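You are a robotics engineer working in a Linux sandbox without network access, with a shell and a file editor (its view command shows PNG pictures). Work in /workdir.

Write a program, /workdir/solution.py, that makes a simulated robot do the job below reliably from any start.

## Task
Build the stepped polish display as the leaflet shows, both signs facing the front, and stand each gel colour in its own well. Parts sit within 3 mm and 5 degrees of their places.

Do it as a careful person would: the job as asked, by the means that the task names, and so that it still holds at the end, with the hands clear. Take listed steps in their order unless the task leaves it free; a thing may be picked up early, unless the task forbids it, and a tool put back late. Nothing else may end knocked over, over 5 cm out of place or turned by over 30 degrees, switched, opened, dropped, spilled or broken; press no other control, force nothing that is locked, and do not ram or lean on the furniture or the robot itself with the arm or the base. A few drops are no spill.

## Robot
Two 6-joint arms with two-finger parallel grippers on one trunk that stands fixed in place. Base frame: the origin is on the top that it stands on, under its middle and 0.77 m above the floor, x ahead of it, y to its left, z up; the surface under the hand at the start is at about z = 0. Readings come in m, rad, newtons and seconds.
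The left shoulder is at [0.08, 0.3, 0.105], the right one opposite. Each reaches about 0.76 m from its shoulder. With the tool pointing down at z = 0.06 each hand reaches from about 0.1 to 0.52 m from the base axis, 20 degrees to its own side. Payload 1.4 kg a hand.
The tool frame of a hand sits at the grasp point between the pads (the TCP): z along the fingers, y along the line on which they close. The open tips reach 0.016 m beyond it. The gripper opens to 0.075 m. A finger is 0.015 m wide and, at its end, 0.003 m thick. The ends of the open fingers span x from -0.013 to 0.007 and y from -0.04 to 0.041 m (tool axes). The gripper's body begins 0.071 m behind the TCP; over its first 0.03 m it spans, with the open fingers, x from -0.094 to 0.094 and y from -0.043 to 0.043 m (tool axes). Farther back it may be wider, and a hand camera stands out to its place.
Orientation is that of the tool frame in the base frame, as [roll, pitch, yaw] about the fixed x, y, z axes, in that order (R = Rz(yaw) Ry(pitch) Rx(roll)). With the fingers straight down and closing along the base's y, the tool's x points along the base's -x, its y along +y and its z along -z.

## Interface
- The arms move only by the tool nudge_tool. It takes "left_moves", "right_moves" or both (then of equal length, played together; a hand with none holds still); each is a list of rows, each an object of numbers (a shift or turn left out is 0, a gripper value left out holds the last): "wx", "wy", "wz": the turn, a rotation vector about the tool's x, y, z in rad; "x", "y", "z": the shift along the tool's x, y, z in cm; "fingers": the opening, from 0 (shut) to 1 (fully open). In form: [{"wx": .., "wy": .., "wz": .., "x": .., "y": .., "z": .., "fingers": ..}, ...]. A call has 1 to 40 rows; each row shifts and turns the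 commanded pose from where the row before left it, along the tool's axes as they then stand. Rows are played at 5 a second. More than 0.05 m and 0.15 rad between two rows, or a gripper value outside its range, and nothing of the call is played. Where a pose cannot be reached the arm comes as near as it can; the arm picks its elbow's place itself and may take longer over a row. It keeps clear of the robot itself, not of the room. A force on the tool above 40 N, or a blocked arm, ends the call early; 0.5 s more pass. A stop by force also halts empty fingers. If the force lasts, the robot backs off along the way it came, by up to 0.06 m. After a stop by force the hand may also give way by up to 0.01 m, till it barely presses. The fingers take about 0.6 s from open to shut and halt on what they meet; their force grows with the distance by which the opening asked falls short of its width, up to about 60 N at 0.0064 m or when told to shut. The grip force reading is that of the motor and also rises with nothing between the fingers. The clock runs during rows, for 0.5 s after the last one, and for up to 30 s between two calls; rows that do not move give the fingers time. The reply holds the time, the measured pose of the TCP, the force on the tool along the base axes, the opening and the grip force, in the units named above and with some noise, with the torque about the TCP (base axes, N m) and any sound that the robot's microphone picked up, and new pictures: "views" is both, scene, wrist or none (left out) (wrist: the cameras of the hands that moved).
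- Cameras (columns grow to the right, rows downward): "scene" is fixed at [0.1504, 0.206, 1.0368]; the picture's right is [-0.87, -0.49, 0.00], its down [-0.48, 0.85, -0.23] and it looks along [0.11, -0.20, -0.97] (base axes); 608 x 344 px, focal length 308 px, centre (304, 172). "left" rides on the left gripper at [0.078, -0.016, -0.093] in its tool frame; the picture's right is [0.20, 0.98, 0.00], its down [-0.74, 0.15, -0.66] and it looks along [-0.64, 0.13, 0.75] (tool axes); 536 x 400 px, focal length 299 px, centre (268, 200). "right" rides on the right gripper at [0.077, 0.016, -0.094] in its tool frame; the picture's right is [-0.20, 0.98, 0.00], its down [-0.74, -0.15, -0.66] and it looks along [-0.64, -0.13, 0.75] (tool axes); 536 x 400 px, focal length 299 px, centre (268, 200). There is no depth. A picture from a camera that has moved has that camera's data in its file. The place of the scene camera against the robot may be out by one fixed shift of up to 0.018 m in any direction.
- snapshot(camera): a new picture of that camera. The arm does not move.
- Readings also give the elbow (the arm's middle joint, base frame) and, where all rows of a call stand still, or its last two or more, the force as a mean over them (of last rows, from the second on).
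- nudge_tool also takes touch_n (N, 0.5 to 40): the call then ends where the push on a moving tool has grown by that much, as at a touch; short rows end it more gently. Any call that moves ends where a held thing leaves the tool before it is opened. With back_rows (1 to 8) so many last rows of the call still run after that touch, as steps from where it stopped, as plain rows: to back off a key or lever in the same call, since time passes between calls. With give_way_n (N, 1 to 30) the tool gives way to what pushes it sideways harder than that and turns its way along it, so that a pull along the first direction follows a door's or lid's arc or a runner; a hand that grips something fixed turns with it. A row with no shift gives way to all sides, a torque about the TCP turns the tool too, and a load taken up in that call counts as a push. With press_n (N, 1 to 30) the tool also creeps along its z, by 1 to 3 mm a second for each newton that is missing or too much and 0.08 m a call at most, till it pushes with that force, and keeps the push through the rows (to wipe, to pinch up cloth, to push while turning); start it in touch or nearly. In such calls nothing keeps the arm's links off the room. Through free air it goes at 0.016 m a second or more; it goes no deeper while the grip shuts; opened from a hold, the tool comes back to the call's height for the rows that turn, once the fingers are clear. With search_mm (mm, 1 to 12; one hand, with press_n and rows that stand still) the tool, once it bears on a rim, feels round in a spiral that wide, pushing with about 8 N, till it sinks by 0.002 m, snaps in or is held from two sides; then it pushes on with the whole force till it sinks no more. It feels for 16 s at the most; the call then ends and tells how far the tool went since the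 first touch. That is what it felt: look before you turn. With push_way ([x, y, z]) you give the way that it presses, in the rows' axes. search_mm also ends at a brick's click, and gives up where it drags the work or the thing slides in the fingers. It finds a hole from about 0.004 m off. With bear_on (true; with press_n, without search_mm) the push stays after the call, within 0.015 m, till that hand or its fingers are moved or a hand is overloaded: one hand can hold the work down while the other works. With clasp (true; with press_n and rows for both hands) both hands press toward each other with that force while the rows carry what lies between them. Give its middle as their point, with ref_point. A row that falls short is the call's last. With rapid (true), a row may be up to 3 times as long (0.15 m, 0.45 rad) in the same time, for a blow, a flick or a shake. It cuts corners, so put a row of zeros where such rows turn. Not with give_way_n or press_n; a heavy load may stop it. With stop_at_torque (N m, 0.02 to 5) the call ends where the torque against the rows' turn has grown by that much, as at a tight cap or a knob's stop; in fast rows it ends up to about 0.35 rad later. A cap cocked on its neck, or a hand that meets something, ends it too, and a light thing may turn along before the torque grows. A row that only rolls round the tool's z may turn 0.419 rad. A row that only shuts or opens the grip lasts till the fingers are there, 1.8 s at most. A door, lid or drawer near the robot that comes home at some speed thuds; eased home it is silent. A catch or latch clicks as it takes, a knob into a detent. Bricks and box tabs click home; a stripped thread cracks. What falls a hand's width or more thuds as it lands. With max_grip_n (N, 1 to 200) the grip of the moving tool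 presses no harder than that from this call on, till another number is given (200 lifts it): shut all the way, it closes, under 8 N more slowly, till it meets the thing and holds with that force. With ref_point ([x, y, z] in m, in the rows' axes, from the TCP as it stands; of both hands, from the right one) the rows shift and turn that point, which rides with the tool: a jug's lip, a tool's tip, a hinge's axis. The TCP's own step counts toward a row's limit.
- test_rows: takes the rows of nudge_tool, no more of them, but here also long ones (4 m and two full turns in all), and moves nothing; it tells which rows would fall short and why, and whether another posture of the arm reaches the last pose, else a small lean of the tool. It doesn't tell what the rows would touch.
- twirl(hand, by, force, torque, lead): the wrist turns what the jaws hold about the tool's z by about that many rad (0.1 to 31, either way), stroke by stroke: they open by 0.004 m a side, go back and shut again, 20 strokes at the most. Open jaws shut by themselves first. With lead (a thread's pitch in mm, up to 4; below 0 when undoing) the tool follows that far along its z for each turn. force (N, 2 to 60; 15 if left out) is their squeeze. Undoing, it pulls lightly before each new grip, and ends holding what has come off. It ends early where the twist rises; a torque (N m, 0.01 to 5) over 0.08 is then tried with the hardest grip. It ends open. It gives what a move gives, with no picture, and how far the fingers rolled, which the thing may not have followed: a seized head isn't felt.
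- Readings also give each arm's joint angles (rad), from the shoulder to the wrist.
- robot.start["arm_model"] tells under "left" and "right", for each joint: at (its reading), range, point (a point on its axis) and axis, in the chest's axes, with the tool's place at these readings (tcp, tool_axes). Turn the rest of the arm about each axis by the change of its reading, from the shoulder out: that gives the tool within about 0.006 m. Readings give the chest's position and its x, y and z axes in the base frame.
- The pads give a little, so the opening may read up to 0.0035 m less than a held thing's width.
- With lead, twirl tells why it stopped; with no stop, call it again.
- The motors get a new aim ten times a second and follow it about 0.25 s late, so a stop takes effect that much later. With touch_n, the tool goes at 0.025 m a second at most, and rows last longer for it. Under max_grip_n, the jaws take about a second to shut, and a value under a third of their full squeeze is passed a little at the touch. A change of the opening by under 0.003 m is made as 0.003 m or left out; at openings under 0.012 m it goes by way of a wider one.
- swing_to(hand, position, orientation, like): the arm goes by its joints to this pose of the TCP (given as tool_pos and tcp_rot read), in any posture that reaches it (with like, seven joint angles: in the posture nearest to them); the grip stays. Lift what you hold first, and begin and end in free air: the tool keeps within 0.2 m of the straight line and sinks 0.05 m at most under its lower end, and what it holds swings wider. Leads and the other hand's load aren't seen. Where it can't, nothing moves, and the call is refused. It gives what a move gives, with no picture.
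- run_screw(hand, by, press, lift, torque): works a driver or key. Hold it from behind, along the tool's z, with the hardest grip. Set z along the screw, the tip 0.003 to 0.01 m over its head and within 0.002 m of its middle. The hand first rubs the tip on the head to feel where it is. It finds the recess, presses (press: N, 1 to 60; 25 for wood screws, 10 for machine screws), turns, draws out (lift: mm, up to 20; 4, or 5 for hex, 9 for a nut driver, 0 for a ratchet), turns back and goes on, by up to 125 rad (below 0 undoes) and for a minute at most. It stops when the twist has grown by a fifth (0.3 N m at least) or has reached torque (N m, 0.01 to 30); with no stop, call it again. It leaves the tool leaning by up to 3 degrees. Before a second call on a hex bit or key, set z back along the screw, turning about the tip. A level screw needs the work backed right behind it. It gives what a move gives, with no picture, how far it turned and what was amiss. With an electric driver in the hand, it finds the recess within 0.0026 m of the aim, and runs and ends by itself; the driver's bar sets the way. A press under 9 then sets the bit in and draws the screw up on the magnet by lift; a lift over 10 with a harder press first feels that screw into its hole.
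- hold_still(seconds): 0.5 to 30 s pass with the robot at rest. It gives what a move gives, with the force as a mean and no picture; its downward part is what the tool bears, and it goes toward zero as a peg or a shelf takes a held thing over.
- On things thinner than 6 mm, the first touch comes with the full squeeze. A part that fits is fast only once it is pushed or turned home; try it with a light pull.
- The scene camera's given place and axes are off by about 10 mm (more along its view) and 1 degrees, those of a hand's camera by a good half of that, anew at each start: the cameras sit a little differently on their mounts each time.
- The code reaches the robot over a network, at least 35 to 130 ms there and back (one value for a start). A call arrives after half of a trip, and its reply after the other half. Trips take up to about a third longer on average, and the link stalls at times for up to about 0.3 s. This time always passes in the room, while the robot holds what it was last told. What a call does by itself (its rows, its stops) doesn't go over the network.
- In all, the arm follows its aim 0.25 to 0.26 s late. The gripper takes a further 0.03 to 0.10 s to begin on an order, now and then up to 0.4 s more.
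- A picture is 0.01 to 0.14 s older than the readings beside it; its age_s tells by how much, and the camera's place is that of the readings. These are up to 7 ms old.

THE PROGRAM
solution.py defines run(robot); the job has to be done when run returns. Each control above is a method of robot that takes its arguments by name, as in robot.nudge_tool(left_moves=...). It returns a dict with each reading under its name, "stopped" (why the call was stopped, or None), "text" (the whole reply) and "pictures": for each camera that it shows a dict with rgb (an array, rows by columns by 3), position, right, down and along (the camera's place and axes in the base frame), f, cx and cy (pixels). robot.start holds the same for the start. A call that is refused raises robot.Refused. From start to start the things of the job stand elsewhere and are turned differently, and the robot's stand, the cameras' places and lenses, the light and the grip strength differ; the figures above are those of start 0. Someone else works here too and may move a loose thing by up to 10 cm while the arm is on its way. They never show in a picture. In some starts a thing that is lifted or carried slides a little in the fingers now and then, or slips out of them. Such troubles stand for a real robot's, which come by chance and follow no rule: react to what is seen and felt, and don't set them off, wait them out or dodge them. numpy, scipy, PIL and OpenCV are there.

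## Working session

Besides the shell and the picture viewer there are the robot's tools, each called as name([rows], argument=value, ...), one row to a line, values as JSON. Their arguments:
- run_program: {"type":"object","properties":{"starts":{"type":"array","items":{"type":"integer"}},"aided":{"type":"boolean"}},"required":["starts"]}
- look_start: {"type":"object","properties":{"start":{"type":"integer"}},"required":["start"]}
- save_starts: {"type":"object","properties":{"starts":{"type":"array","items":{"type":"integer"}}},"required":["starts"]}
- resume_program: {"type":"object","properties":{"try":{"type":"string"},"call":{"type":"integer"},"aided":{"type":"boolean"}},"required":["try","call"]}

Start 0 reads:
t: 0.0
left_tool_pos: [0.3969, 0.2969, 0.1154]
left_tcp_rot: [-3.136, -0.024, -3.141]
left_contact_force: [-0.8, 0.5, 0.0]
left_moment: [0.01, -0.01, -0.01]
left_width: 0.075
left_grasp_force: 0.0
left_joint angles: [0.007, 0.449, 0.0, 1.314, 1.401, 1.566, 0.005]
left_elbow: [0.195, 0.2989, 0.3429]
right_tool_pos: [0.396, -0.2975, 0.1226]
right_tcp_rot: [3.14, -0.036, -3.128]
right_contact_force: [-0.2, 0.7, 0.2]
right_moment: [0.01, 0.01, 0.03]
right_width: 0.075
right_grasp_force: 0.0
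right_joint angles: [0.007, 0.461, 0.0, 1.272, 1.445, 1.569, -0.007]
right_elbow: [0.1969, -0.2991, 0.342]
chest position: [0.0, -0.0001, 0.105]
chest axes: [[1.0, 0.0, 0.0], [0.0, 1.0, 0.0], [0.0, 0.0, 1.0]]
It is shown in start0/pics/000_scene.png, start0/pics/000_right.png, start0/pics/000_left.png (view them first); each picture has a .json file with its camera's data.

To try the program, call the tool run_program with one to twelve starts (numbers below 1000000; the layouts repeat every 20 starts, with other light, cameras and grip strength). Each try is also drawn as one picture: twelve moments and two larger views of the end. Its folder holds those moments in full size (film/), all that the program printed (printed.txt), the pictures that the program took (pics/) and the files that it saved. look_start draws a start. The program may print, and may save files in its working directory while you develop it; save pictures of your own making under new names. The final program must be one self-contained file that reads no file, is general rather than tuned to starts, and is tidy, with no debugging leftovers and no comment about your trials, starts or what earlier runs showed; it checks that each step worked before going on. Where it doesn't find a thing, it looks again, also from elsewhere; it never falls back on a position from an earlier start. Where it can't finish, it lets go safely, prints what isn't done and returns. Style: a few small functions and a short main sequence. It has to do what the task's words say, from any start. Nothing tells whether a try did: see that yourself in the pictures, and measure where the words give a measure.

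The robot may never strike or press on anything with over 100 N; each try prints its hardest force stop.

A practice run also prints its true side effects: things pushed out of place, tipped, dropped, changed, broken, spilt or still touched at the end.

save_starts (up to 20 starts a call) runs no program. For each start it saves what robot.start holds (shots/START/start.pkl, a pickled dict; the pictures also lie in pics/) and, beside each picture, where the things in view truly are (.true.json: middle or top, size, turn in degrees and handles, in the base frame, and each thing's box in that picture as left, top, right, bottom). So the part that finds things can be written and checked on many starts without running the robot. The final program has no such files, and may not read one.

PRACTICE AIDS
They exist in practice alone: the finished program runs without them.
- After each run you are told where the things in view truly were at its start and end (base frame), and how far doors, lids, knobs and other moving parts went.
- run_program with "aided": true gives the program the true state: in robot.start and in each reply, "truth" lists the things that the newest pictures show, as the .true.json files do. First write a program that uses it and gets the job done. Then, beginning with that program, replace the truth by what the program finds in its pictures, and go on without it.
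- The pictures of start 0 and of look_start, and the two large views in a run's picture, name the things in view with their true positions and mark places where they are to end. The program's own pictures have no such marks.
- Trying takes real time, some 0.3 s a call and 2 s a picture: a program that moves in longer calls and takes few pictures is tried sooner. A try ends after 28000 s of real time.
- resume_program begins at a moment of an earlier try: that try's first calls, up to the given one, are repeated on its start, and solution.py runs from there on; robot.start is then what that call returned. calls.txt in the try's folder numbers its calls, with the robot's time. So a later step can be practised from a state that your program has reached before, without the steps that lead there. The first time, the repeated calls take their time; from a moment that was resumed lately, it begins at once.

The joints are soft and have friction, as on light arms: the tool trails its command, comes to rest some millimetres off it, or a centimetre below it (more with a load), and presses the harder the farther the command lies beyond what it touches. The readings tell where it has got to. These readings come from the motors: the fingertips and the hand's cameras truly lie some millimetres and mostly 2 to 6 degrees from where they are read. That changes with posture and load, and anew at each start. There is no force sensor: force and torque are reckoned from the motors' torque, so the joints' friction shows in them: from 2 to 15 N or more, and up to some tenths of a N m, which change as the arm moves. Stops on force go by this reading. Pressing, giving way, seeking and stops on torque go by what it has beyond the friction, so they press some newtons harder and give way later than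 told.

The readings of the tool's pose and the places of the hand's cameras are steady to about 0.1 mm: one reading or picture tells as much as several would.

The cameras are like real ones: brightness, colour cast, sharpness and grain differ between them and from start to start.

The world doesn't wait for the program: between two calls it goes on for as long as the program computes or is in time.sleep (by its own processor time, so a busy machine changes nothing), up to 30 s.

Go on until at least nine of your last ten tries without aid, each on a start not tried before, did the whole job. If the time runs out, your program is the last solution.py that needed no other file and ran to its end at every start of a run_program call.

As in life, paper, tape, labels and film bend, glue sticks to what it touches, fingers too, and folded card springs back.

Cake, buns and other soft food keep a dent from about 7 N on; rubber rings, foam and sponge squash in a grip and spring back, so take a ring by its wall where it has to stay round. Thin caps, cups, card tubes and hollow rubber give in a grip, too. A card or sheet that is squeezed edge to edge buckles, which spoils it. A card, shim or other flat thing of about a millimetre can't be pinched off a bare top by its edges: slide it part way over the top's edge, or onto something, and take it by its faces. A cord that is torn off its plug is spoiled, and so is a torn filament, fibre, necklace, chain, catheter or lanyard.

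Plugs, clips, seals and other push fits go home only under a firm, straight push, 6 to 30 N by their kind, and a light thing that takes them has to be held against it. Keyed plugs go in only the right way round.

```bash
cd /workdir; ls -laR . | head -50; for f in start0/pics/*.json; do echo $f; cat $f; echo; done; nproc; python3 -V
```

```text
.:
total 16
drwxr-xr-x  4 agent agent 4096 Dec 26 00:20 .
drwxr-xr-x 22 root  root  4096 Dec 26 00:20 ..
drwxr-xr-x  2 agent agent 4096 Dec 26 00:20 pics
drwxr-xr-x  3 agent agent 4096 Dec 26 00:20 start0

./pics:
total 8
drwxr-xr-x 2 agent agent 4096 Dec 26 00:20 .
drwxr-xr-x 4 agent agent 4096 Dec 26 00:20 ..

./start0:
total 12
drwxr-xr-x 3 agent agent 4096 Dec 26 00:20 .
drwxr-xr-x 4 agent agent 4096 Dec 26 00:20 ..
drwxr-xr-x 2 agent agent 4096 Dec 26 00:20 pics

./start0/pics:
total 932
drwxr-xr-x 2 agent agent   4096 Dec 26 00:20 .
drwxr-xr-x 3 agent agent   4096 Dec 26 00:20 ..
-rw-r--r-- 1 agent agent    197 Jan  1  1970 000_left.json
-rw-r--r-- 1 agent agent 273834 Jan  1  1970 000_left.png
-rw-r--r-- 1 agent agent    201 Jan  1  1970 000_right.json
-rw-r--r-- 1 agent agent 328645 Jan  1  1970 000_right.png
-rw-r--r-- 1 agent agent    196 Jan  1  1970 000_scene.json
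-rw-r--r-- 1 agent agent 324697 Jan  1  1970 000_scene.png
start0/pics/000_left.json
{"position": [0.3224, 0.2805, 0.2114], "right": [-0.2035, 0.9791, 0.0011], "down": [0.7539, 0.156, 0.6382], "along": [0.6247, 0.1306, -0.7699], "f": 299.4, "cx": 268.0, "cy": 200.0, "age_s": 0.055}
start0/pics/000_right.json
{"position": [0.3205, -0.2824, 0.2176], "right": [0.1879, 0.9821, -0.0048], "down": [0.7643, -0.1432, 0.6287], "along": [0.6169, -0.1218, -0.7776], "f": 299.4, "cx": 268.0, "cy": 200.0, "age_s": 0.025}
start0/pics/000_scene.json
{"position": [0.1504, 0.206, 1.0368], "right": [-0.8719, -0.4897, 0.0], "down": [-0.477, 0.8494, -0.2259], "along": [0.1106, -0.197, -0.9741], "f": 307.5, "cx": 304.0, "cy": 172.0, "age_s": 0.093}
2
Python 3.13.15
```

View /workdir/start0/pics/000_scene.png

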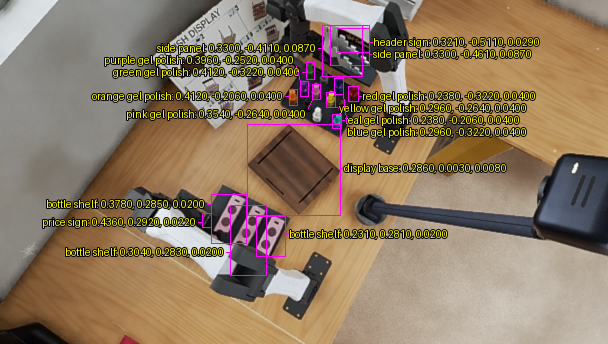

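View /workdir/start0/pics/000_left.png

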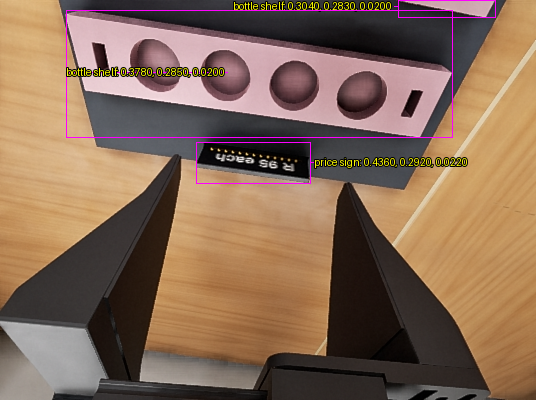

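View /workdir/start0/pics/000_right.png

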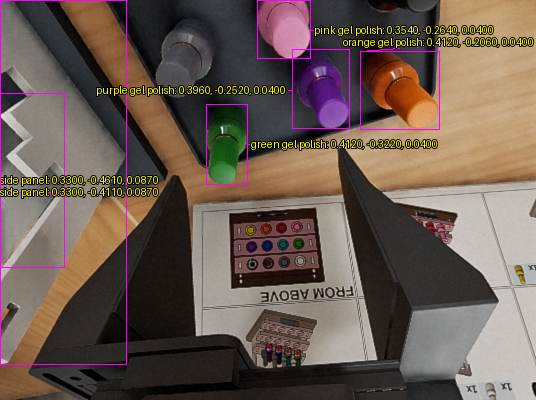

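save_starts(starts=[0,1,2,3,4,5,6,7,8,9,10,11,12,13,14,15,16,17,18,19])

```text
shots/0: start.pkl, pics/000_scene.true.json, pics/000_right.true.json, pics/000_left.true.json
shots/1: start.pkl, pics/000_scene.true.json, pics/000_right.true.json, pics/000_left.true.json
shots/2: start.pkl, pics/000_scene.true.json, pics/000_right.true.json, pics/000_left.true.json
shots/3: start.pkl, pics/000_scene.true.json, pics/000_right.true.json, pics/000_left.true.json
shots/4: start.pkl, pics/000_scene.true.json, pics/000_right.true.json, pics/000_left.true.json
shots/5: start.pkl, pics/000_scene.true.json, pics/000_right.true.json, pics/000_left.true.json
shots/6: start.pkl, pics/000_scene.true.json, pics/000_right.true.json, pics/000_left.true.json
shots/7: start.pkl, pics/000_scene.true.json, pics/000_right.true.json, pics/000_left.true.json
shots/8: start.pkl, pics/000_scene.true.json, pics/000_right.true.json, pics/000_left.true.json
shots/9: start.pkl, pics/000_scene.true.json, pics/000_right.true.json, pics/000_left.true.json
shots/10: start.pkl, pics/000_scene.true.json, pics/000_right.true.json, pics/000_left.true.json
shots/11: start.pkl, pics/000_scene.true.json, pics/000_right.true.json, pics/000_left.true.json
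shots/12: start.pkl, pics/000_scene.true.json, pics/000_right.true.json, pics/000_left.true.json
shots/13: start.pkl, pics/000_scene.true.json, pics/000_right.true.json, pics/000_left.true.json
shots/14: start.pkl, pics/000_scene.true.json, pics/000_right.true.json, pics/000_left.true.json
shots/15: start.pkl, pics/000_scene.true.json, pics/000_right.true.json, pics/000_left.true.json
shots/16: start.pkl, pics/000_scene.true.json, pics/000_right.true.json, pics/000_left.true.json
shots/17: start.pkl, pics/000_scene.true.json, pics/000_right.true.json, pics/000_left.true.json
shots/18: start.pkl, pics/000_scene.true.json, pics/000_right.true.json, pics/000_left.true.json
shots/19: start.pkl, pics/000_scene.true.json, pics/000_right.true.json, pics/000_left.true.json
```

look_start(start=1)

```text
t: 0.0
left_tool_pos: [0.3954, 0.2975, 0.1289]
left_tcp_rot: [-3.14, -0.029, -3.14]
left_contact_force: [0.3, -0.5, -0.4]
left_moment: [0.0, 0.01, -0.02]
left_width: 0.0749
left_grasp_force: 0.0
left_joint angles: [0.005, 0.454, 0.0, 1.257, 1.463, 1.569, 0.007]
left_elbow: [0.1961, 0.2989, 0.342]
right_tool_pos: [0.3986, -0.2979, 0.1266]
right_tcp_rot: [-3.141, -0.023, 3.14]
right_contact_force: [0.9, -0.6, 0.3]
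right_moment: [0.0, 0.0, -0.02]
right_width: 0.0749
right_grasp_force: 0.0
right_joint angles: [0.005, 0.459, 0.0, 1.257, 1.449, 1.571, 0.007]
right_elbow: [0.1969, -0.299, 0.3417]
chest position: [0.0, -0.0003, 0.105]
chest axes: [[1.0, 0.0, 0.0], [0.0, 1.0, 0.0], [0.0, 0.0, 1.0]]
pictures: runs/002_start1/pics/000_scene.png, runs/002_start1/pics/000_right.png, runs/002_start1/pics/000_left.png
```

```bash
cd /workdir; ls shots/0 shots/0/pics; for f in shots/0/pics/*.true.json; do echo $f; cat $f; echo; done; python3 -c "
import pickle
d=pickle.load(open('shots/0/start.pkl','rb'))
for k,v in d.items():
    if k=='pictures':
        for c,p in v.items(): print(c,{a:(b.shape if hasattr(b,'shape') and a=='rgb' else b) for a,b in p.items()})
    else: print(k,repr(v))
"
```

```text
shots/0:
pics
start.pkl

shots/0/pics:
000_left.json
000_left.png
000_left.true.json
000_right.json
000_right.png
000_right.true.json
000_scene.json
000_scene.png
000_scene.true.json
shots/0/pics/000_left.true.json
{"time_s": 0.0, "things": [{"name": "display base", "centre": [0.286, 0.003, 0.008], "size": [0.24, 0.2, 0.016], "yaw": 167.0, "tilt": 0, "foot_top_z": [0.0, 0.016]}, {"name": "header sign", "centre": [0.321, -0.511, 0.029], "size": [0.22, 0.004, 0.05], "yaw": 179.0, "tilt": 0, "foot_top_z": [0.004, 0.054]}, {"name": "price sign", "centre": [0.436, 0.292, 0.022], "size": [0.08, 0.004, 0.036], "yaw": -86.0, "tilt": 0, "foot_top_z": [0.004, 0.04], "box": [196, 142, 310, 183]}, {"name": "bottle shelf", "centre": [0.231, 0.281, 0.02], "size": [0.22, 0.042, 0.016], "yaw": -85.0, "tilt": 0, "foot_top_z": [0.012, 0.028]}, {"name": "bottle shelf", "centre": [0.304, 0.283, 0.02], "size": [0.22, 0.042, 0.016], "yaw": -87.0, "tilt": 0, "foot_top_z": [0.012, 0.028], "box": [398, 0, 495, 17]}, {"name":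 "bottle shelf", "centre": [0.378, 0.285, 0.02], "size": [0.22, 0.042, 0.016], "yaw": -85.0, "tilt": 0, "foot_top_z": [0.012, 0.028], "box": [66, 10, 452, 137]}, {"name": "side panel", "centre": [0.33, -0.461, 0.087], "size": [0.006, 0.16, 0.165], "yaw": -91.0, "tilt": 0, "foot_top_z": [0.004, 0.169]}, {"name": "side panel", "centre": [0.33, -0.411, 0.087], "size": [0.006, 0.16, 0.165], "yaw": -91.0, "tilt": 0, "foot_top_z": [0.004, 0.169]}, {"name": "pink gel polish", "centre": [0.354, -0.264, 0.04], "size": [0.028, 0.028, 0.072], "yaw": -90.0, "tilt": 0, "foot_top_z": [0.004, 0.076]}, {"name": "red gel polish", "centre": [0.238, -0.322, 0.04], "size": [0.028, 0.028, 0.072], "yaw": -90.0, "tilt": 0, "foot_top_z": [0.004, 0.076]}, {"name": "orange gel polish", "centre": [0.412, -0.206, 0.04], "size": [0.028, 0.028, 0.072], "yaw": -90.0, "tilt": 0, "foot_top_z": [0.004, 0.076]}, {"name": "yellow gel polish", "centre": [0.296, -0.264, 0.04], "size": [0.028, 0.028, 0.072], "yaw": -90.0, "tilt": 0, "foot_top_z": [0.004, 0.076]}, {"name": "green gel polish", "centre": [0.412, -0.322, 0.04], "size": [0.028, 0.028, 0.072], "yaw": -90.0, "tilt": 0, "foot_top_z": [0.004, 0.076]}, {"name": "teal gel polish", "centre": [0.238, -0.206, 0.04], "size": [0.028, 0.028, 0.072], "yaw": -90.0, "tilt": 0, "foot_top_z": [0.004, 0.076]}, {"name": "blue gel polish", "centre": [0.296, -0.322, 0.04], "size": [0.028, 0.028, 0.072], "yaw": -90.0, "tilt": 0, "foot_top_z": [0.004, 0.076]}, {"name": "purple gel polish", "centre": [0.396, -0.252, 0.04], "size": [0.028, 0.028, 0.072], "yaw": 88.0, "tilt": 0, "foot_top_z": [0.004, 0.076]}]}
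shots/0/pics/000_right.true.json
{"time_s": 0.0, "things": [{"name": "display base", "centre": [0.286, 0.003, 0.008], "size": [0.24, 0.2, 0.016], "yaw": 167.0, "tilt": 0, "foot_top_z": [0.0, 0.016]}, {"name": "header sign", "centre": [0.321, -0.511, 0.029], "size": [0.22, 0.004, 0.05], "yaw": 179.0, "tilt": 0, "foot_top_z": [0.004, 0.054]}, {"name": "price sign", "centre": [0.436, 0.292, 0.022], "size": [0.08, 0.004, 0.036], "yaw": -86.0, "tilt": 0, "foot_top_z": [0.004, 0.04]}, {"name": "bottle shelf", "centre": [0.231, 0.281, 0.02], "size": [0.22, 0.042, 0.016], "yaw": -85.0, "tilt": 0, "foot_top_z": [0.012, 0.028]}, {"name": "bottle shelf", "centre": [0.304, 0.283, 0.02], "size": [0.22, 0.042, 0.016], "yaw": -87.0, "tilt": 0, "foot_top_z": [0.012, 0.028]}, {"name": "bottle shelf", "centre": [0.378, 0.285, 0.02], "size": [0.22, 0.042, 0.016], "yaw": -85.0, "tilt": 0, "foot_top_z": [0.012, 0.028]}, {"name": "side panel", "centre": [0.33, -0.461, 0.087], "size": [0.006, 0.16, 0.165], "yaw": -91.0, "tilt": 0, "foot_top_z": [0.004, 0.169], "box": [0, 93, 64, 267]}, {"name": "side panel", "centre": [0.33, -0.411, 0.087], "size": [0.006, 0.16, 0.165], "yaw": -91.0, "tilt": 0, "foot_top_z": [0.004, 0.169], "box": [0, 0, 126, 364]}, {"name": "pink gel polish", "centre": [0.354, -0.264, 0.04], "size": [0.028, 0.028, 0.072], "yaw": -90.0, "tilt": 0, "foot_top_z": [0.004, 0.076], "box": [257, 0, 310, 58]}, {"name": "red gel polish", "centre": [0.238, -0.322, 0.04], "size": [0.028, 0.028, 0.072], "yaw": -90.0, "tilt": 0, "foot_top_z": [0.004, 0.076]}, {"name": "orange gel polish", "centre": [0.412, -0.206, 0.04], "size": [0.028, 0.028, 0.072], "yaw": -90.0, "tilt": 0, "foot_top_z": [0.004, 0.076], "box": [360, 51, 439, 129]}, {"name": "yellow gel polish", "centre": [0.296, -0.264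, 0.04], "size": [0.028, 0.028, 0.072], "yaw": -90.0, "tilt": 0, "foot_top_z": [0.004, 0.076]}, {"name": "green gel polish", "centre": [0.412, -0.322, 0.04], "size": [0.028, 0.028, 0.072], "yaw": -90.0, "tilt": 0, "foot_top_z": [0.004, 0.076], "box": [206, 104, 247, 184]}, {"name": "teal gel polish", "centre": [0.238, -0.206, 0.04], "size": [0.028, 0.028, 0.072], "yaw": -90.0, "tilt": 0, "foot_top_z": [0.004, 0.076]}, {"name": "blue gel polish", "centre": [0.296, -0.322, 0.04], "size": [0.028, 0.028, 0.072], "yaw": -90.0, "tilt": 0, "foot_top_z": [0.004, 0.076]}, {"name": "purple gel polish", "centre": [0.396, -0.252, 0.04], "size": [0.028, 0.028, 0.072], "yaw": 88.0, "tilt": 0, "foot_top_z": [0.004, 0.076], "box": [292, 49, 349, 128]}]}
shots/0/pics/000_scene.true.json
{"time_s": 0.0, "things": [{"name": "display base", "centre": [0.286, 0.003, 0.008], "size": [0.24, 0.2, 0.016], "yaw": 167.0, "tilt": 0, "foot_top_z": [0.0, 0.016], "box": [247, 124, 340, 215]}, {"name": "header sign", "centre": [0.321, -0.511, 0.029], "size": [0.22, 0.004, 0.05], "yaw": 179.0, "tilt": 0, "foot_top_z": [0.004, 0.054], "box": [337, 28, 369, 52]}, {"name": "price sign", "centre": [0.436, 0.292, 0.022], "size": [0.08, 0.004, 0.036], "yaw": -86.0, "tilt": 0, "foot_top_z": [0.004, 0.04], "box": [202, 213, 211, 227]}, {"name": "bottle shelf", "centre": [0.231, 0.281, 0.02], "size": [0.22, 0.042, 0.016], "yaw": -85.0, "tilt": 0, "foot_top_z": [0.012, 0.028], "box": [256, 216, 285, 256]}, {"name": "bottle shelf", "centre": [0.304, 0.283, 0.02], "size": [0.22, 0.042, 0.016], "yaw": -87.0, "tilt": 0, "foot_top_z": [0.012, 0.028], "box": [230, 205, 266, 275]}, {"name": "bottle shelf", "centre": [0.378, 0.285, 0.02], "size": [0.22, 0.042, 0.016], "yaw": -85.0, "tilt": 0, "foot_top_z": [0.012, 0.028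], "box": [211, 194, 246, 243]}, {"name": "side panel", "centre": [0.33, -0.461, 0.087], "size": [0.006, 0.16, 0.165], "yaw": -91.0, "tilt": 0, "foot_top_z": [0.004, 0.169], "box": [330, 25, 369, 65]}, {"name": "side panel", "centre": [0.33, -0.411, 0.087], "size": [0.006, 0.16, 0.165], "yaw": -91.0, "tilt": 0, "foot_top_z": [0.004, 0.169], "box": [322, 25, 362, 76]}, {"name": "pink gel polish", "centre": [0.354, -0.264, 0.04], "size": [0.028, 0.028, 0.072], "yaw": -90.0, "tilt": 0, "foot_top_z": [0.004, 0.076], "box": [312, 84, 320, 99]}, {"name": "red gel polish", "centre": [0.238, -0.322, 0.04], "size": [0.028, 0.028, 0.072], "yaw": -90.0, "tilt": 0, "foot_top_z": [0.004, 0.076], "box": [348, 86, 358, 101]}, {"name": "orange gel polish", "centre": [0.412, -0.206, 0.04], "size": [0.028, 0.028, 0.072], "yaw": -90.0, "tilt": 0, "foot_top_z": [0.004, 0.076], "box": [289, 89, 297, 105]}, {"name": "yellow gel polish", "centre": [0.296, -0.264, 0.04], "size": [0.028, 0.028, 0.072], "yaw": -90.0, "tilt": 0, "foot_top_z": [0.004, 0.076], "box": [326, 92, 335, 107]}, {"name": "green gel polish", "centre": [0.412, -0.322, 0.04], "size": [0.028, 0.028, 0.072], "yaw": -90.0, "tilt": 0, "foot_top_z": [0.004, 0.076], "box": [306, 62, 314, 79]}, {"name": "teal gel polish", "centre": [0.238, -0.206, 0.04], "size": [0.028, 0.028, 0.072], "yaw": -90.0, "tilt": 0, "foot_top_z": [0.004, 0.076], "box": [332, 114, 341, 128]}, {"name": "blue gel polish", "centre": [0.296, -0.322, 0.04], "size": [0.028, 0.028, 0.072], "yaw": -90.0, "tilt": 0, "foot_top_z": [0.004, 0.076], "box": [334, 78, 343, 94]}, {"name": "purple gel polish", "centre": [0.396, -0.252, 0.04], "size": [0.028, 0.028, 0.072], "yaw": 88.0, "tilt": 0, "foot_top_z": [0.004, 0.076], "box": [300, 81, 308, 96]}]}
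stopped None
text 't: 0.0\nleft_tool_pos: [0.3969, 0.2969, 0.1154]\nleft_tcp_rot: [-3.136, -0.024, -3.141]\nleft_contact_force: [-0.8, 0.5, 0.0]\nleft_moment: [0.01, -0.01, -0.01]\nleft_width: 0.075\nleft_grasp_force: 0.0\nleft_joint angles: [0.007, 0.449, 0.0, 1.314, 1.401, 1.566, 0.005]\nleft_elbow: [0.195, 0.2989, 0.3429]\nright_tool_pos: [0.396, -0.2975, 0.1226]\nright_tcp_rot: [3.14, -0.036, -3.128]\nright_contact_force: [-0.2, 0.7, 0.2]\nright_moment: [0.01, 0.01, 0.03]\nright_width: 0.075\nright_grasp_force: 0.0\nright_joint angles: [0.007, 0.461, 0.0, 1.272, 1.445, 1.569, -0.007]\nright_elbow: [0.1969, -0.2991, 0.342]\nchest position: [0.0, -0.0001, 0.105]\nchest axes: [[1.0, 0.0, 0.0], [0.0, 1.0, 0.0], [0.0, 0.0, 1.0]]'
t 0.0
left_tool_pos [0.3969, 0.2969, 0.1154]
left_tcp_rot [-3.136, -0.024, -3.141]
left_contact_force [-0.8, 0.5, 0.0]
left_moment [0.01, -0.01, -0.01]
left_width 0.075
left_grasp_force 0.0
left_joint angles [0.007, 0.449, 0.0, 1.314, 1.401, 1.566, 0.005]
left_elbow [0.195, 0.2989, 0.3429]
right_tool_pos [0.396, -0.2975, 0.1226]
right_tcp_rot [3.14, -0.036, -3.128]
right_contact_force [-0.2, 0.7, 0.2]
right_moment [0.01, 0.01, 0.03]
right_width 0.075
right_grasp_force 0.0
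right_joint angles [0.007, 0.461, 0.0, 1.272, 1.445, 1.569, -0.007]
right_elbow [0.1969, -0.2991, 0.342]
chest position [0.0, -0.0001, 0.105]
chest axes [[1.0, 0.0, 0.0], [0.0, 1.0, 0.0], [0.0, 0.0, 1.0]]
scene {'position': array([0.1504, 0.206 , 1.0368]), 'right': array([-0.8719, -0.4897,  0.    ]), 'down': array([-0.477 ,  0.8494, -0.2259]), 'along': array([ 0.1106, -0.197 , -0.9741]), 'f': 307.5, 'cx': 304.0, 'cy': 172.0, 'age_s': 0.093, 'rgb': (344, 608, 3)}
right {'position': array([ 0.3205, -0.2824,  0.2176]), 'right': array([ 0.1879,  0.9821, -0.0048]), 'down': array([ 0.7643, -0.1432,  0.6287]), 'along': array([ 0.6169, -0.1218, -0.7776]), 'f': 299.4, 'cx': 268.0, 'cy': 200.0, 'age_s': 0.025, 'rgb': (400, 536, 3)}
left {'position': array([0.3224, 0.2805, 0.2114]), 'right': array([-0.2035,  0.9791,  0.0011]), 'down': array([0.7539, 0.156 , 0.6382]), 'along': array([ 0.6247,  0.1306, -0.7699]), 'f': 299.4, 'cx': 268.0, 'cy': 200.0, 'age_s': 0.055, 'rgb': (400, 536, 3)}
arm_model {'left': {'at': [0.00628, 0.44925, 0.0, 1.31476, 1.4015, 1.56626, 0.00559], 'range': [[-2.58309, 3.01942], [-1.53589, 2.05949], [0.0, 0.0], [0.03491, 3.05433], [-1.53589, 1.53589], [0.03491, 3.10669], [-2.05949, 2.05949]], 'point': [[0.06, 0.3, -0.0409], [0.08, 0.2999, 0.0], [0.08, 0.2999, 0.0], [0.1946, 0.2991, 0.2378], [0.4466, 0.2976, 0.2497], [0.4843, 0.2974, 0.1748], [0.444, 0.2975, 0.1404]], 'axis': [[0.0, 0.0, -1.0], [0.0062, 1.0, 0.0], [0.0, 0.0, 0.0], [0.0062, 1.0, 0.0], [0.0062, 1.0, 0.0], [0.9997, -0.0062, -0.0239], [0.0239, 0.0045, 0.9997]], 'slides': [False, False, False, False, False, False, False], 'tcp': [0.3969, 0.2969, 0.0105], 'tool_axes': [[-0.9997, 0.0005, 0.0239], [0.0004, 1.0, -0.0045], [-0.0239, -0.0045, -0.9997]]}, 'right': {'at': [0.00733, 0.46042, 0.0, 1.27322, 1.44461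, 1.56888, -0.00716], 'range': [[-2.58309, 3.01942], [-1.53589, 2.05949], [0.0, 0.0], [0.03491, 3.05433], [-1.53589, 1.53589], [0.03491, 3.10669], [-2.05949, 2.05949]], 'point': [[0.06, -0.3, -0.0409], [0.08, -0.2998, 0.0], [0.08, -0.2998, 0.0], [0.1973, -0.299, 0.2366], [0.4488, -0.2971, 0.2561], [0.4855, -0.2969, 0.1807], [0.4448, -0.2971, 0.1468]], 'axis': [[0.0, 0.0, 1.0], [-0.0073, 1.0, 0.0], [0.0, 0.0, 0.0], [-0.0073, 1.0, 0.0], [-0.0073, 1.0, 0.0], [-0.9993, -0.0073, 0.0366], [-0.0366, 0.0017, -0.9993]], 'slides': [False, False, False, False, False, False, False], 'tcp': [0.396, -0.2975, 0.0175], 'tool_axes': [[-0.9992, -0.0145, 0.0366], [-0.0144, 0.9999, 0.0022], [-0.0366, 0.0017, -0.9993]]}}
```

View /workdir/runs/002_start1/pics/000_scene.png

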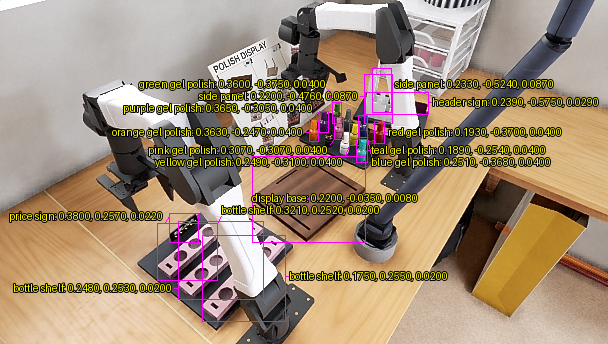

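```bash
cd /workdir; mkdir -p v; cat > mont.py <<'E'
import sys,pickle,numpy as np
from PIL import Image,ImageDraw
def mont(ims,cols,out,labels=None,scale=1):
    ims=[Image.fromarray(i) if isinstance(i,np.ndarray) else i for i in ims]
    if scale!=1: ims=[i.resize((int(i.width*scale),int(i.height*scale)),Image.LANCZOS) for i in ims]
    w=max(i.width for i in ims);h=max(i.height for i in ims)
    rows=(len(ims)+cols-1)//cols
    M=Image.new('RGB',(w*cols,h*rows))
    for k,i in enumerate(ims):
        M.paste(i,(k%cols*w,k//cols*h))
        if labels: ImageDraw.Draw(M).text((k%cols*w+3,k//cols*h+3),str(labels[k]),fill=(255,255,0),stroke_width=1,stroke_fill=(0,0,0))
    M.save(out)
E
python3 -c "
from mont import *
D=[pickle.load(open(f'shots/{i}/start.pkl','rb')) for i in range(20)]
mont([d['pictures']['scene']['rgb'] for d in D[:9]],3,'v/a.png',list(range(9)))
mont([d['pictures']['scene']['rgb'] for d in D[9:]],3,'v/b.png',list(range(9,20)))
mont([d['pictures']['right']['rgb'] for d in D[:12]],4,'v/c.png',list(range(12)))
mont([d['pictures']['left']['rgb'] for d in D[:12]],4,'v/d.png',list(range(12)))
import json
for i in range(20):
    t=json.load(open(f'shots/{i}/pics/000_scene.true.json'))['things']
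    p=D[i]['pictures']
    print(i,np.round(p['scene']['position'],2),p['scene']['f'],p['left']['f'],p['right']['f'],p['left']['rgb'].shape)
    print('   ',' | '.join('%s %s %d'%(x['name'][:6],x['centre'][:2],x['yaw']) for x in t if 'polish' not in x['name']))
"
```

```text
0 [0.15 0.21 1.04] 307.5 299.4 299.4 (400, 536, 3)
    displa [0.286, 0.003] 167 | header [0.321, -0.511] 179 | price  [0.436, 0.292] -86 | bottle [0.231, 0.281] -85 | bottle [0.304, 0.283] -87 | bottle [0.378, 0.285] -85 | side p [0.33, -0.461] -91 | side p [0.33, -0.411] -91
1 [-0.18  0.55  0.72] 365.9 299.4 299.4 (400, 536, 3)
    displa [0.22, -0.035] 84 | header [0.239, -0.575] -165 | price  [0.38, 0.257] -89 | bottle [0.175, 0.255] -88 | bottle [0.248, 0.253] -90 | bottle [0.321, 0.252] -88 | side p [0.233, -0.524] -75 | side p [0.22, -0.476] -75
2 [-0.09 -0.07  1.04] 472.6 299.4 299.4 (400, 536, 3)
    displa [0.289, 0.034] -88 | header [0.237, -0.473] 179 | price  [0.379, 0.34] -94 | bottle [0.175, 0.358] -93 | bottle [0.248, 0.35] -95 | bottle [0.32, 0.341] -94 | side p [0.245, -0.423] -91 | side p [0.246, -0.373] -91
3 [-0.26 -0.77  0.36] 471.8 299.4 299.4 (400, 536, 3)
    displa [0.302, -0.006] -4 | header [0.308, -0.518] -173 | price  [0.43, 0.25] -89 | bottle [0.225, 0.25] -88 | bottle [0.298, 0.248] -90 | bottle [0.371, 0.246] -89 | side p [0.31, -0.468] -83 | side p [0.304, -0.418] -83
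4 [ 0.08 -0.09  1.1 ] 472.6 299.4 299.4 (400, 536, 3)
    displa [0.252, -0.009] -162 | header [0.335, -0.5] 179 | price  [0.43, 0.291] -88 | bottle [0.225, 0.287] -87 | bottle [0.298, 0.286] -89 | bottle [0.365, 0.349] -89 | side p [0.344, -0.45] -91 | side p [0.345, -0.4] -91
5 [-0.21 -0.81  0.33] 472.6 299.4 299.4 (400, 536, 3)
    displa [0.358, 0.002] -93 | header [0.31, -0.511] 179 | price  [0.435, 0.281] -90 | bottle [0.222, 0.32] 97 | bottle [0.303, 0.281] -91 | bottle [0.376, 0.278] -90 | side p [0.319, -0.461] -91 | side p [0.321, -0.411] -91
6 [-0.38  0.46  0.71] 436.1 299.4 299.4 (400, 536, 3)
    displa [0.219, 0.047] -70 | header [0.268, -0.481] -166 | price  [0.381, 0.356] -86 | bottle [0.176, 0.345] -85 | bottle [0.249, 0.347] -87 | bottle [0.322, 0.349] -86 | side p [0.264, -0.43] -76 | side p [0.252, -0.382] -76
7 [-0.3   0.64  0.37] 466.4 299.4 299.4 (400, 536, 3)
    displa [0.31, -0.004] 94 | header [0.274, -0.51] 180 | price  [0.381, 0.291] -88 | bottle [0.176, 0.285] -87 | bottle [0.249, 0.286] -89 | bottle [0.322, 0.286] -87 | side p [0.282, -0.46] -90 | side p [0.282, -0.41] -90
8 [-0.16  0.34  0.9 ] 396.3 299.4 299.4 (400, 536, 3)
    displa [0.3, 0.067] -1 | header [0.347, -0.464] -178 | price  [0.434, 0.339] -94 | bottle [0.23, 0.357] -93 | bottle [0.302, 0.349] -95 | bottle [0.375, 0.341] -94 | side p [0.353, -0.414] -88 | side p [0.351, -0.374] -88
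9 [-0.09  0.59  0.76] 347.6 299.4 299.4 (400, 536, 3)
    displa [0.333, 0.062] 5 | header [0.281, -0.471] -170 | price  [0.439, 0.325] -94 | bottle [0.235, 0.342] -93 | bottle [0.317, 0.309] 89 | bottle [0.38, 0.326] -93 | side p [0.281, -0.42] -80 | side p [0.273, -0.371] -80
10 [-0.21  0.67  1.12] 472.6 299.4 299.4 (400, 536, 3)
    displa [0.293, 0.039] -80 | header [0.282, -0.462] 179 | price  [0.381, 0.318] -89 | bottle [0.176, 0.319] -88 | bottle [0.249, 0.317] -90 | bottle [0.322, 0.314] -89 | side p [0.291, -0.412] -91 | side p [0.292, -0.362] -91
11 [-0.19  0.53  0.67] 402.2 299.4 299.4 (400, 536, 3)
    displa [0.287, -0.016] 83 | header [0.304, -0.5] 180 | price  [0.433, 0.267] -91 | bottle [0.228, 0.274] -90 | bottle [0.301, 0.27] -92 | bottle [0.374, 0.265] -91 | side p [0.312, -0.45] -90 | side p [0.312, -0.4] -90
12 [-0.04 -0.02  1.05] 472.6 299.4 299.4 (400, 536, 3)
    displa [0.248, 0.031] 91 | header [0.3, -0.479] -177 | price  [0.439, 0.315] -87 | bottle [0.234, 0.307] -86 | bottle [0.307, 0.308] -88 | bottle [0.38, 0.309] -87 | side p [0.306, -0.429] -87 | side p [0.303, -0.379] -87
13 [-0.34  0.81  1.4 ] 472.6 299.4 299.4 (400, 536, 3)
    displa [0.278, -0.051] -85 | header [0.257, -0.548] -179 | price  [0.432, 0.225] -93 | bottle [0.227, 0.237] -92 | bottle [0.3, 0.231] -94 | bottle [0.373, 0.224] -92 | side p [0.264, -0.498] -89 | side p [0.263, -0.448] -89
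14 [-0.04  0.05  1.06] 454.8 299.4 299.4 (400, 536, 3)
    displa [0.269, 0.032] 82 | header [0.273, -0.48] -178 | price  [0.382, 0.336] -91 | bottle [0.177, 0.343] -90 | bottle [0.25, 0.338] -92 | bottle [0.323, 0.334] -91 | side p [0.279, -0.43] -88 | side p [0.278, -0.38] -88
15 [-0.07 -0.01  0.6 ] 266.6 299.4 299.4 (400, 536, 3)
    displa [0.317, 0.01] -103 | header [0.319, -0.527] 179 | price  [0.43, 0.301] -88 | bottle [0.225, 0.297] -87 | bottle [0.298, 0.296] -89 | bottle [0.371, 0.296] -87 | side p [0.328, -0.477] -91 | side p [0.329, -0.427] -91
16 [-0.35  0.53  0.47] 472.6 299.4 299.4 (400, 536, 3)
    displa [0.295, -0.009] -25 | header [0.264, -0.529] -171 | price  [0.435, 0.281] -90 | bottle [0.23, 0.284] -89 | bottle [0.303, 0.281] -91 | bottle [0.376, 0.278] -89 | side p [0.264, -0.478] -81 | side p [0.256, -0.429] -81
17 [-0.13  0.53  0.75] 389.1 299.4 299.4 (400, 536, 3)
    displa [0.261, -0.022] -13 | header [0.323, -0.528] -173 | price  [0.433, 0.258] -92 | bottle [0.229, 0.268] -91 | bottle [0.301, 0.263] -93 | bottle [0.374, 0.257] -91 | side p [0.325, -0.477] -83 | side p [0.319, -0.427] -83
18 [-0.09 -0.11  1.04] 472.6 299.4 299.4 (400, 536, 3)
    displa [0.292, 0.036] -83 | header [0.266, -0.48] -173 | price  [0.379, 0.35] -85 | bottle [0.174, 0.335] -84 | bottle [0.247, 0.339] -86 | bottle [0.32, 0.342] -85 | side p [0.268, -0.43] -83 | side p [0.262, -0.38] -83
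19 [-0.08  0.51  0.81] 366.6 299.4 299.4 (400, 536, 3)
    displa [0.24, -0.019] -7 | header [0.282, -0.525] 178 | price  [0.435, 0.281] -90 | bottle [0.23, 0.284] -89 | bottle [0.303, 0.281] -91 | bottle [0.376, 0.278] -89 | side p [0.292, -0.475] -92 | side p [0.294, -0.425] -92
```

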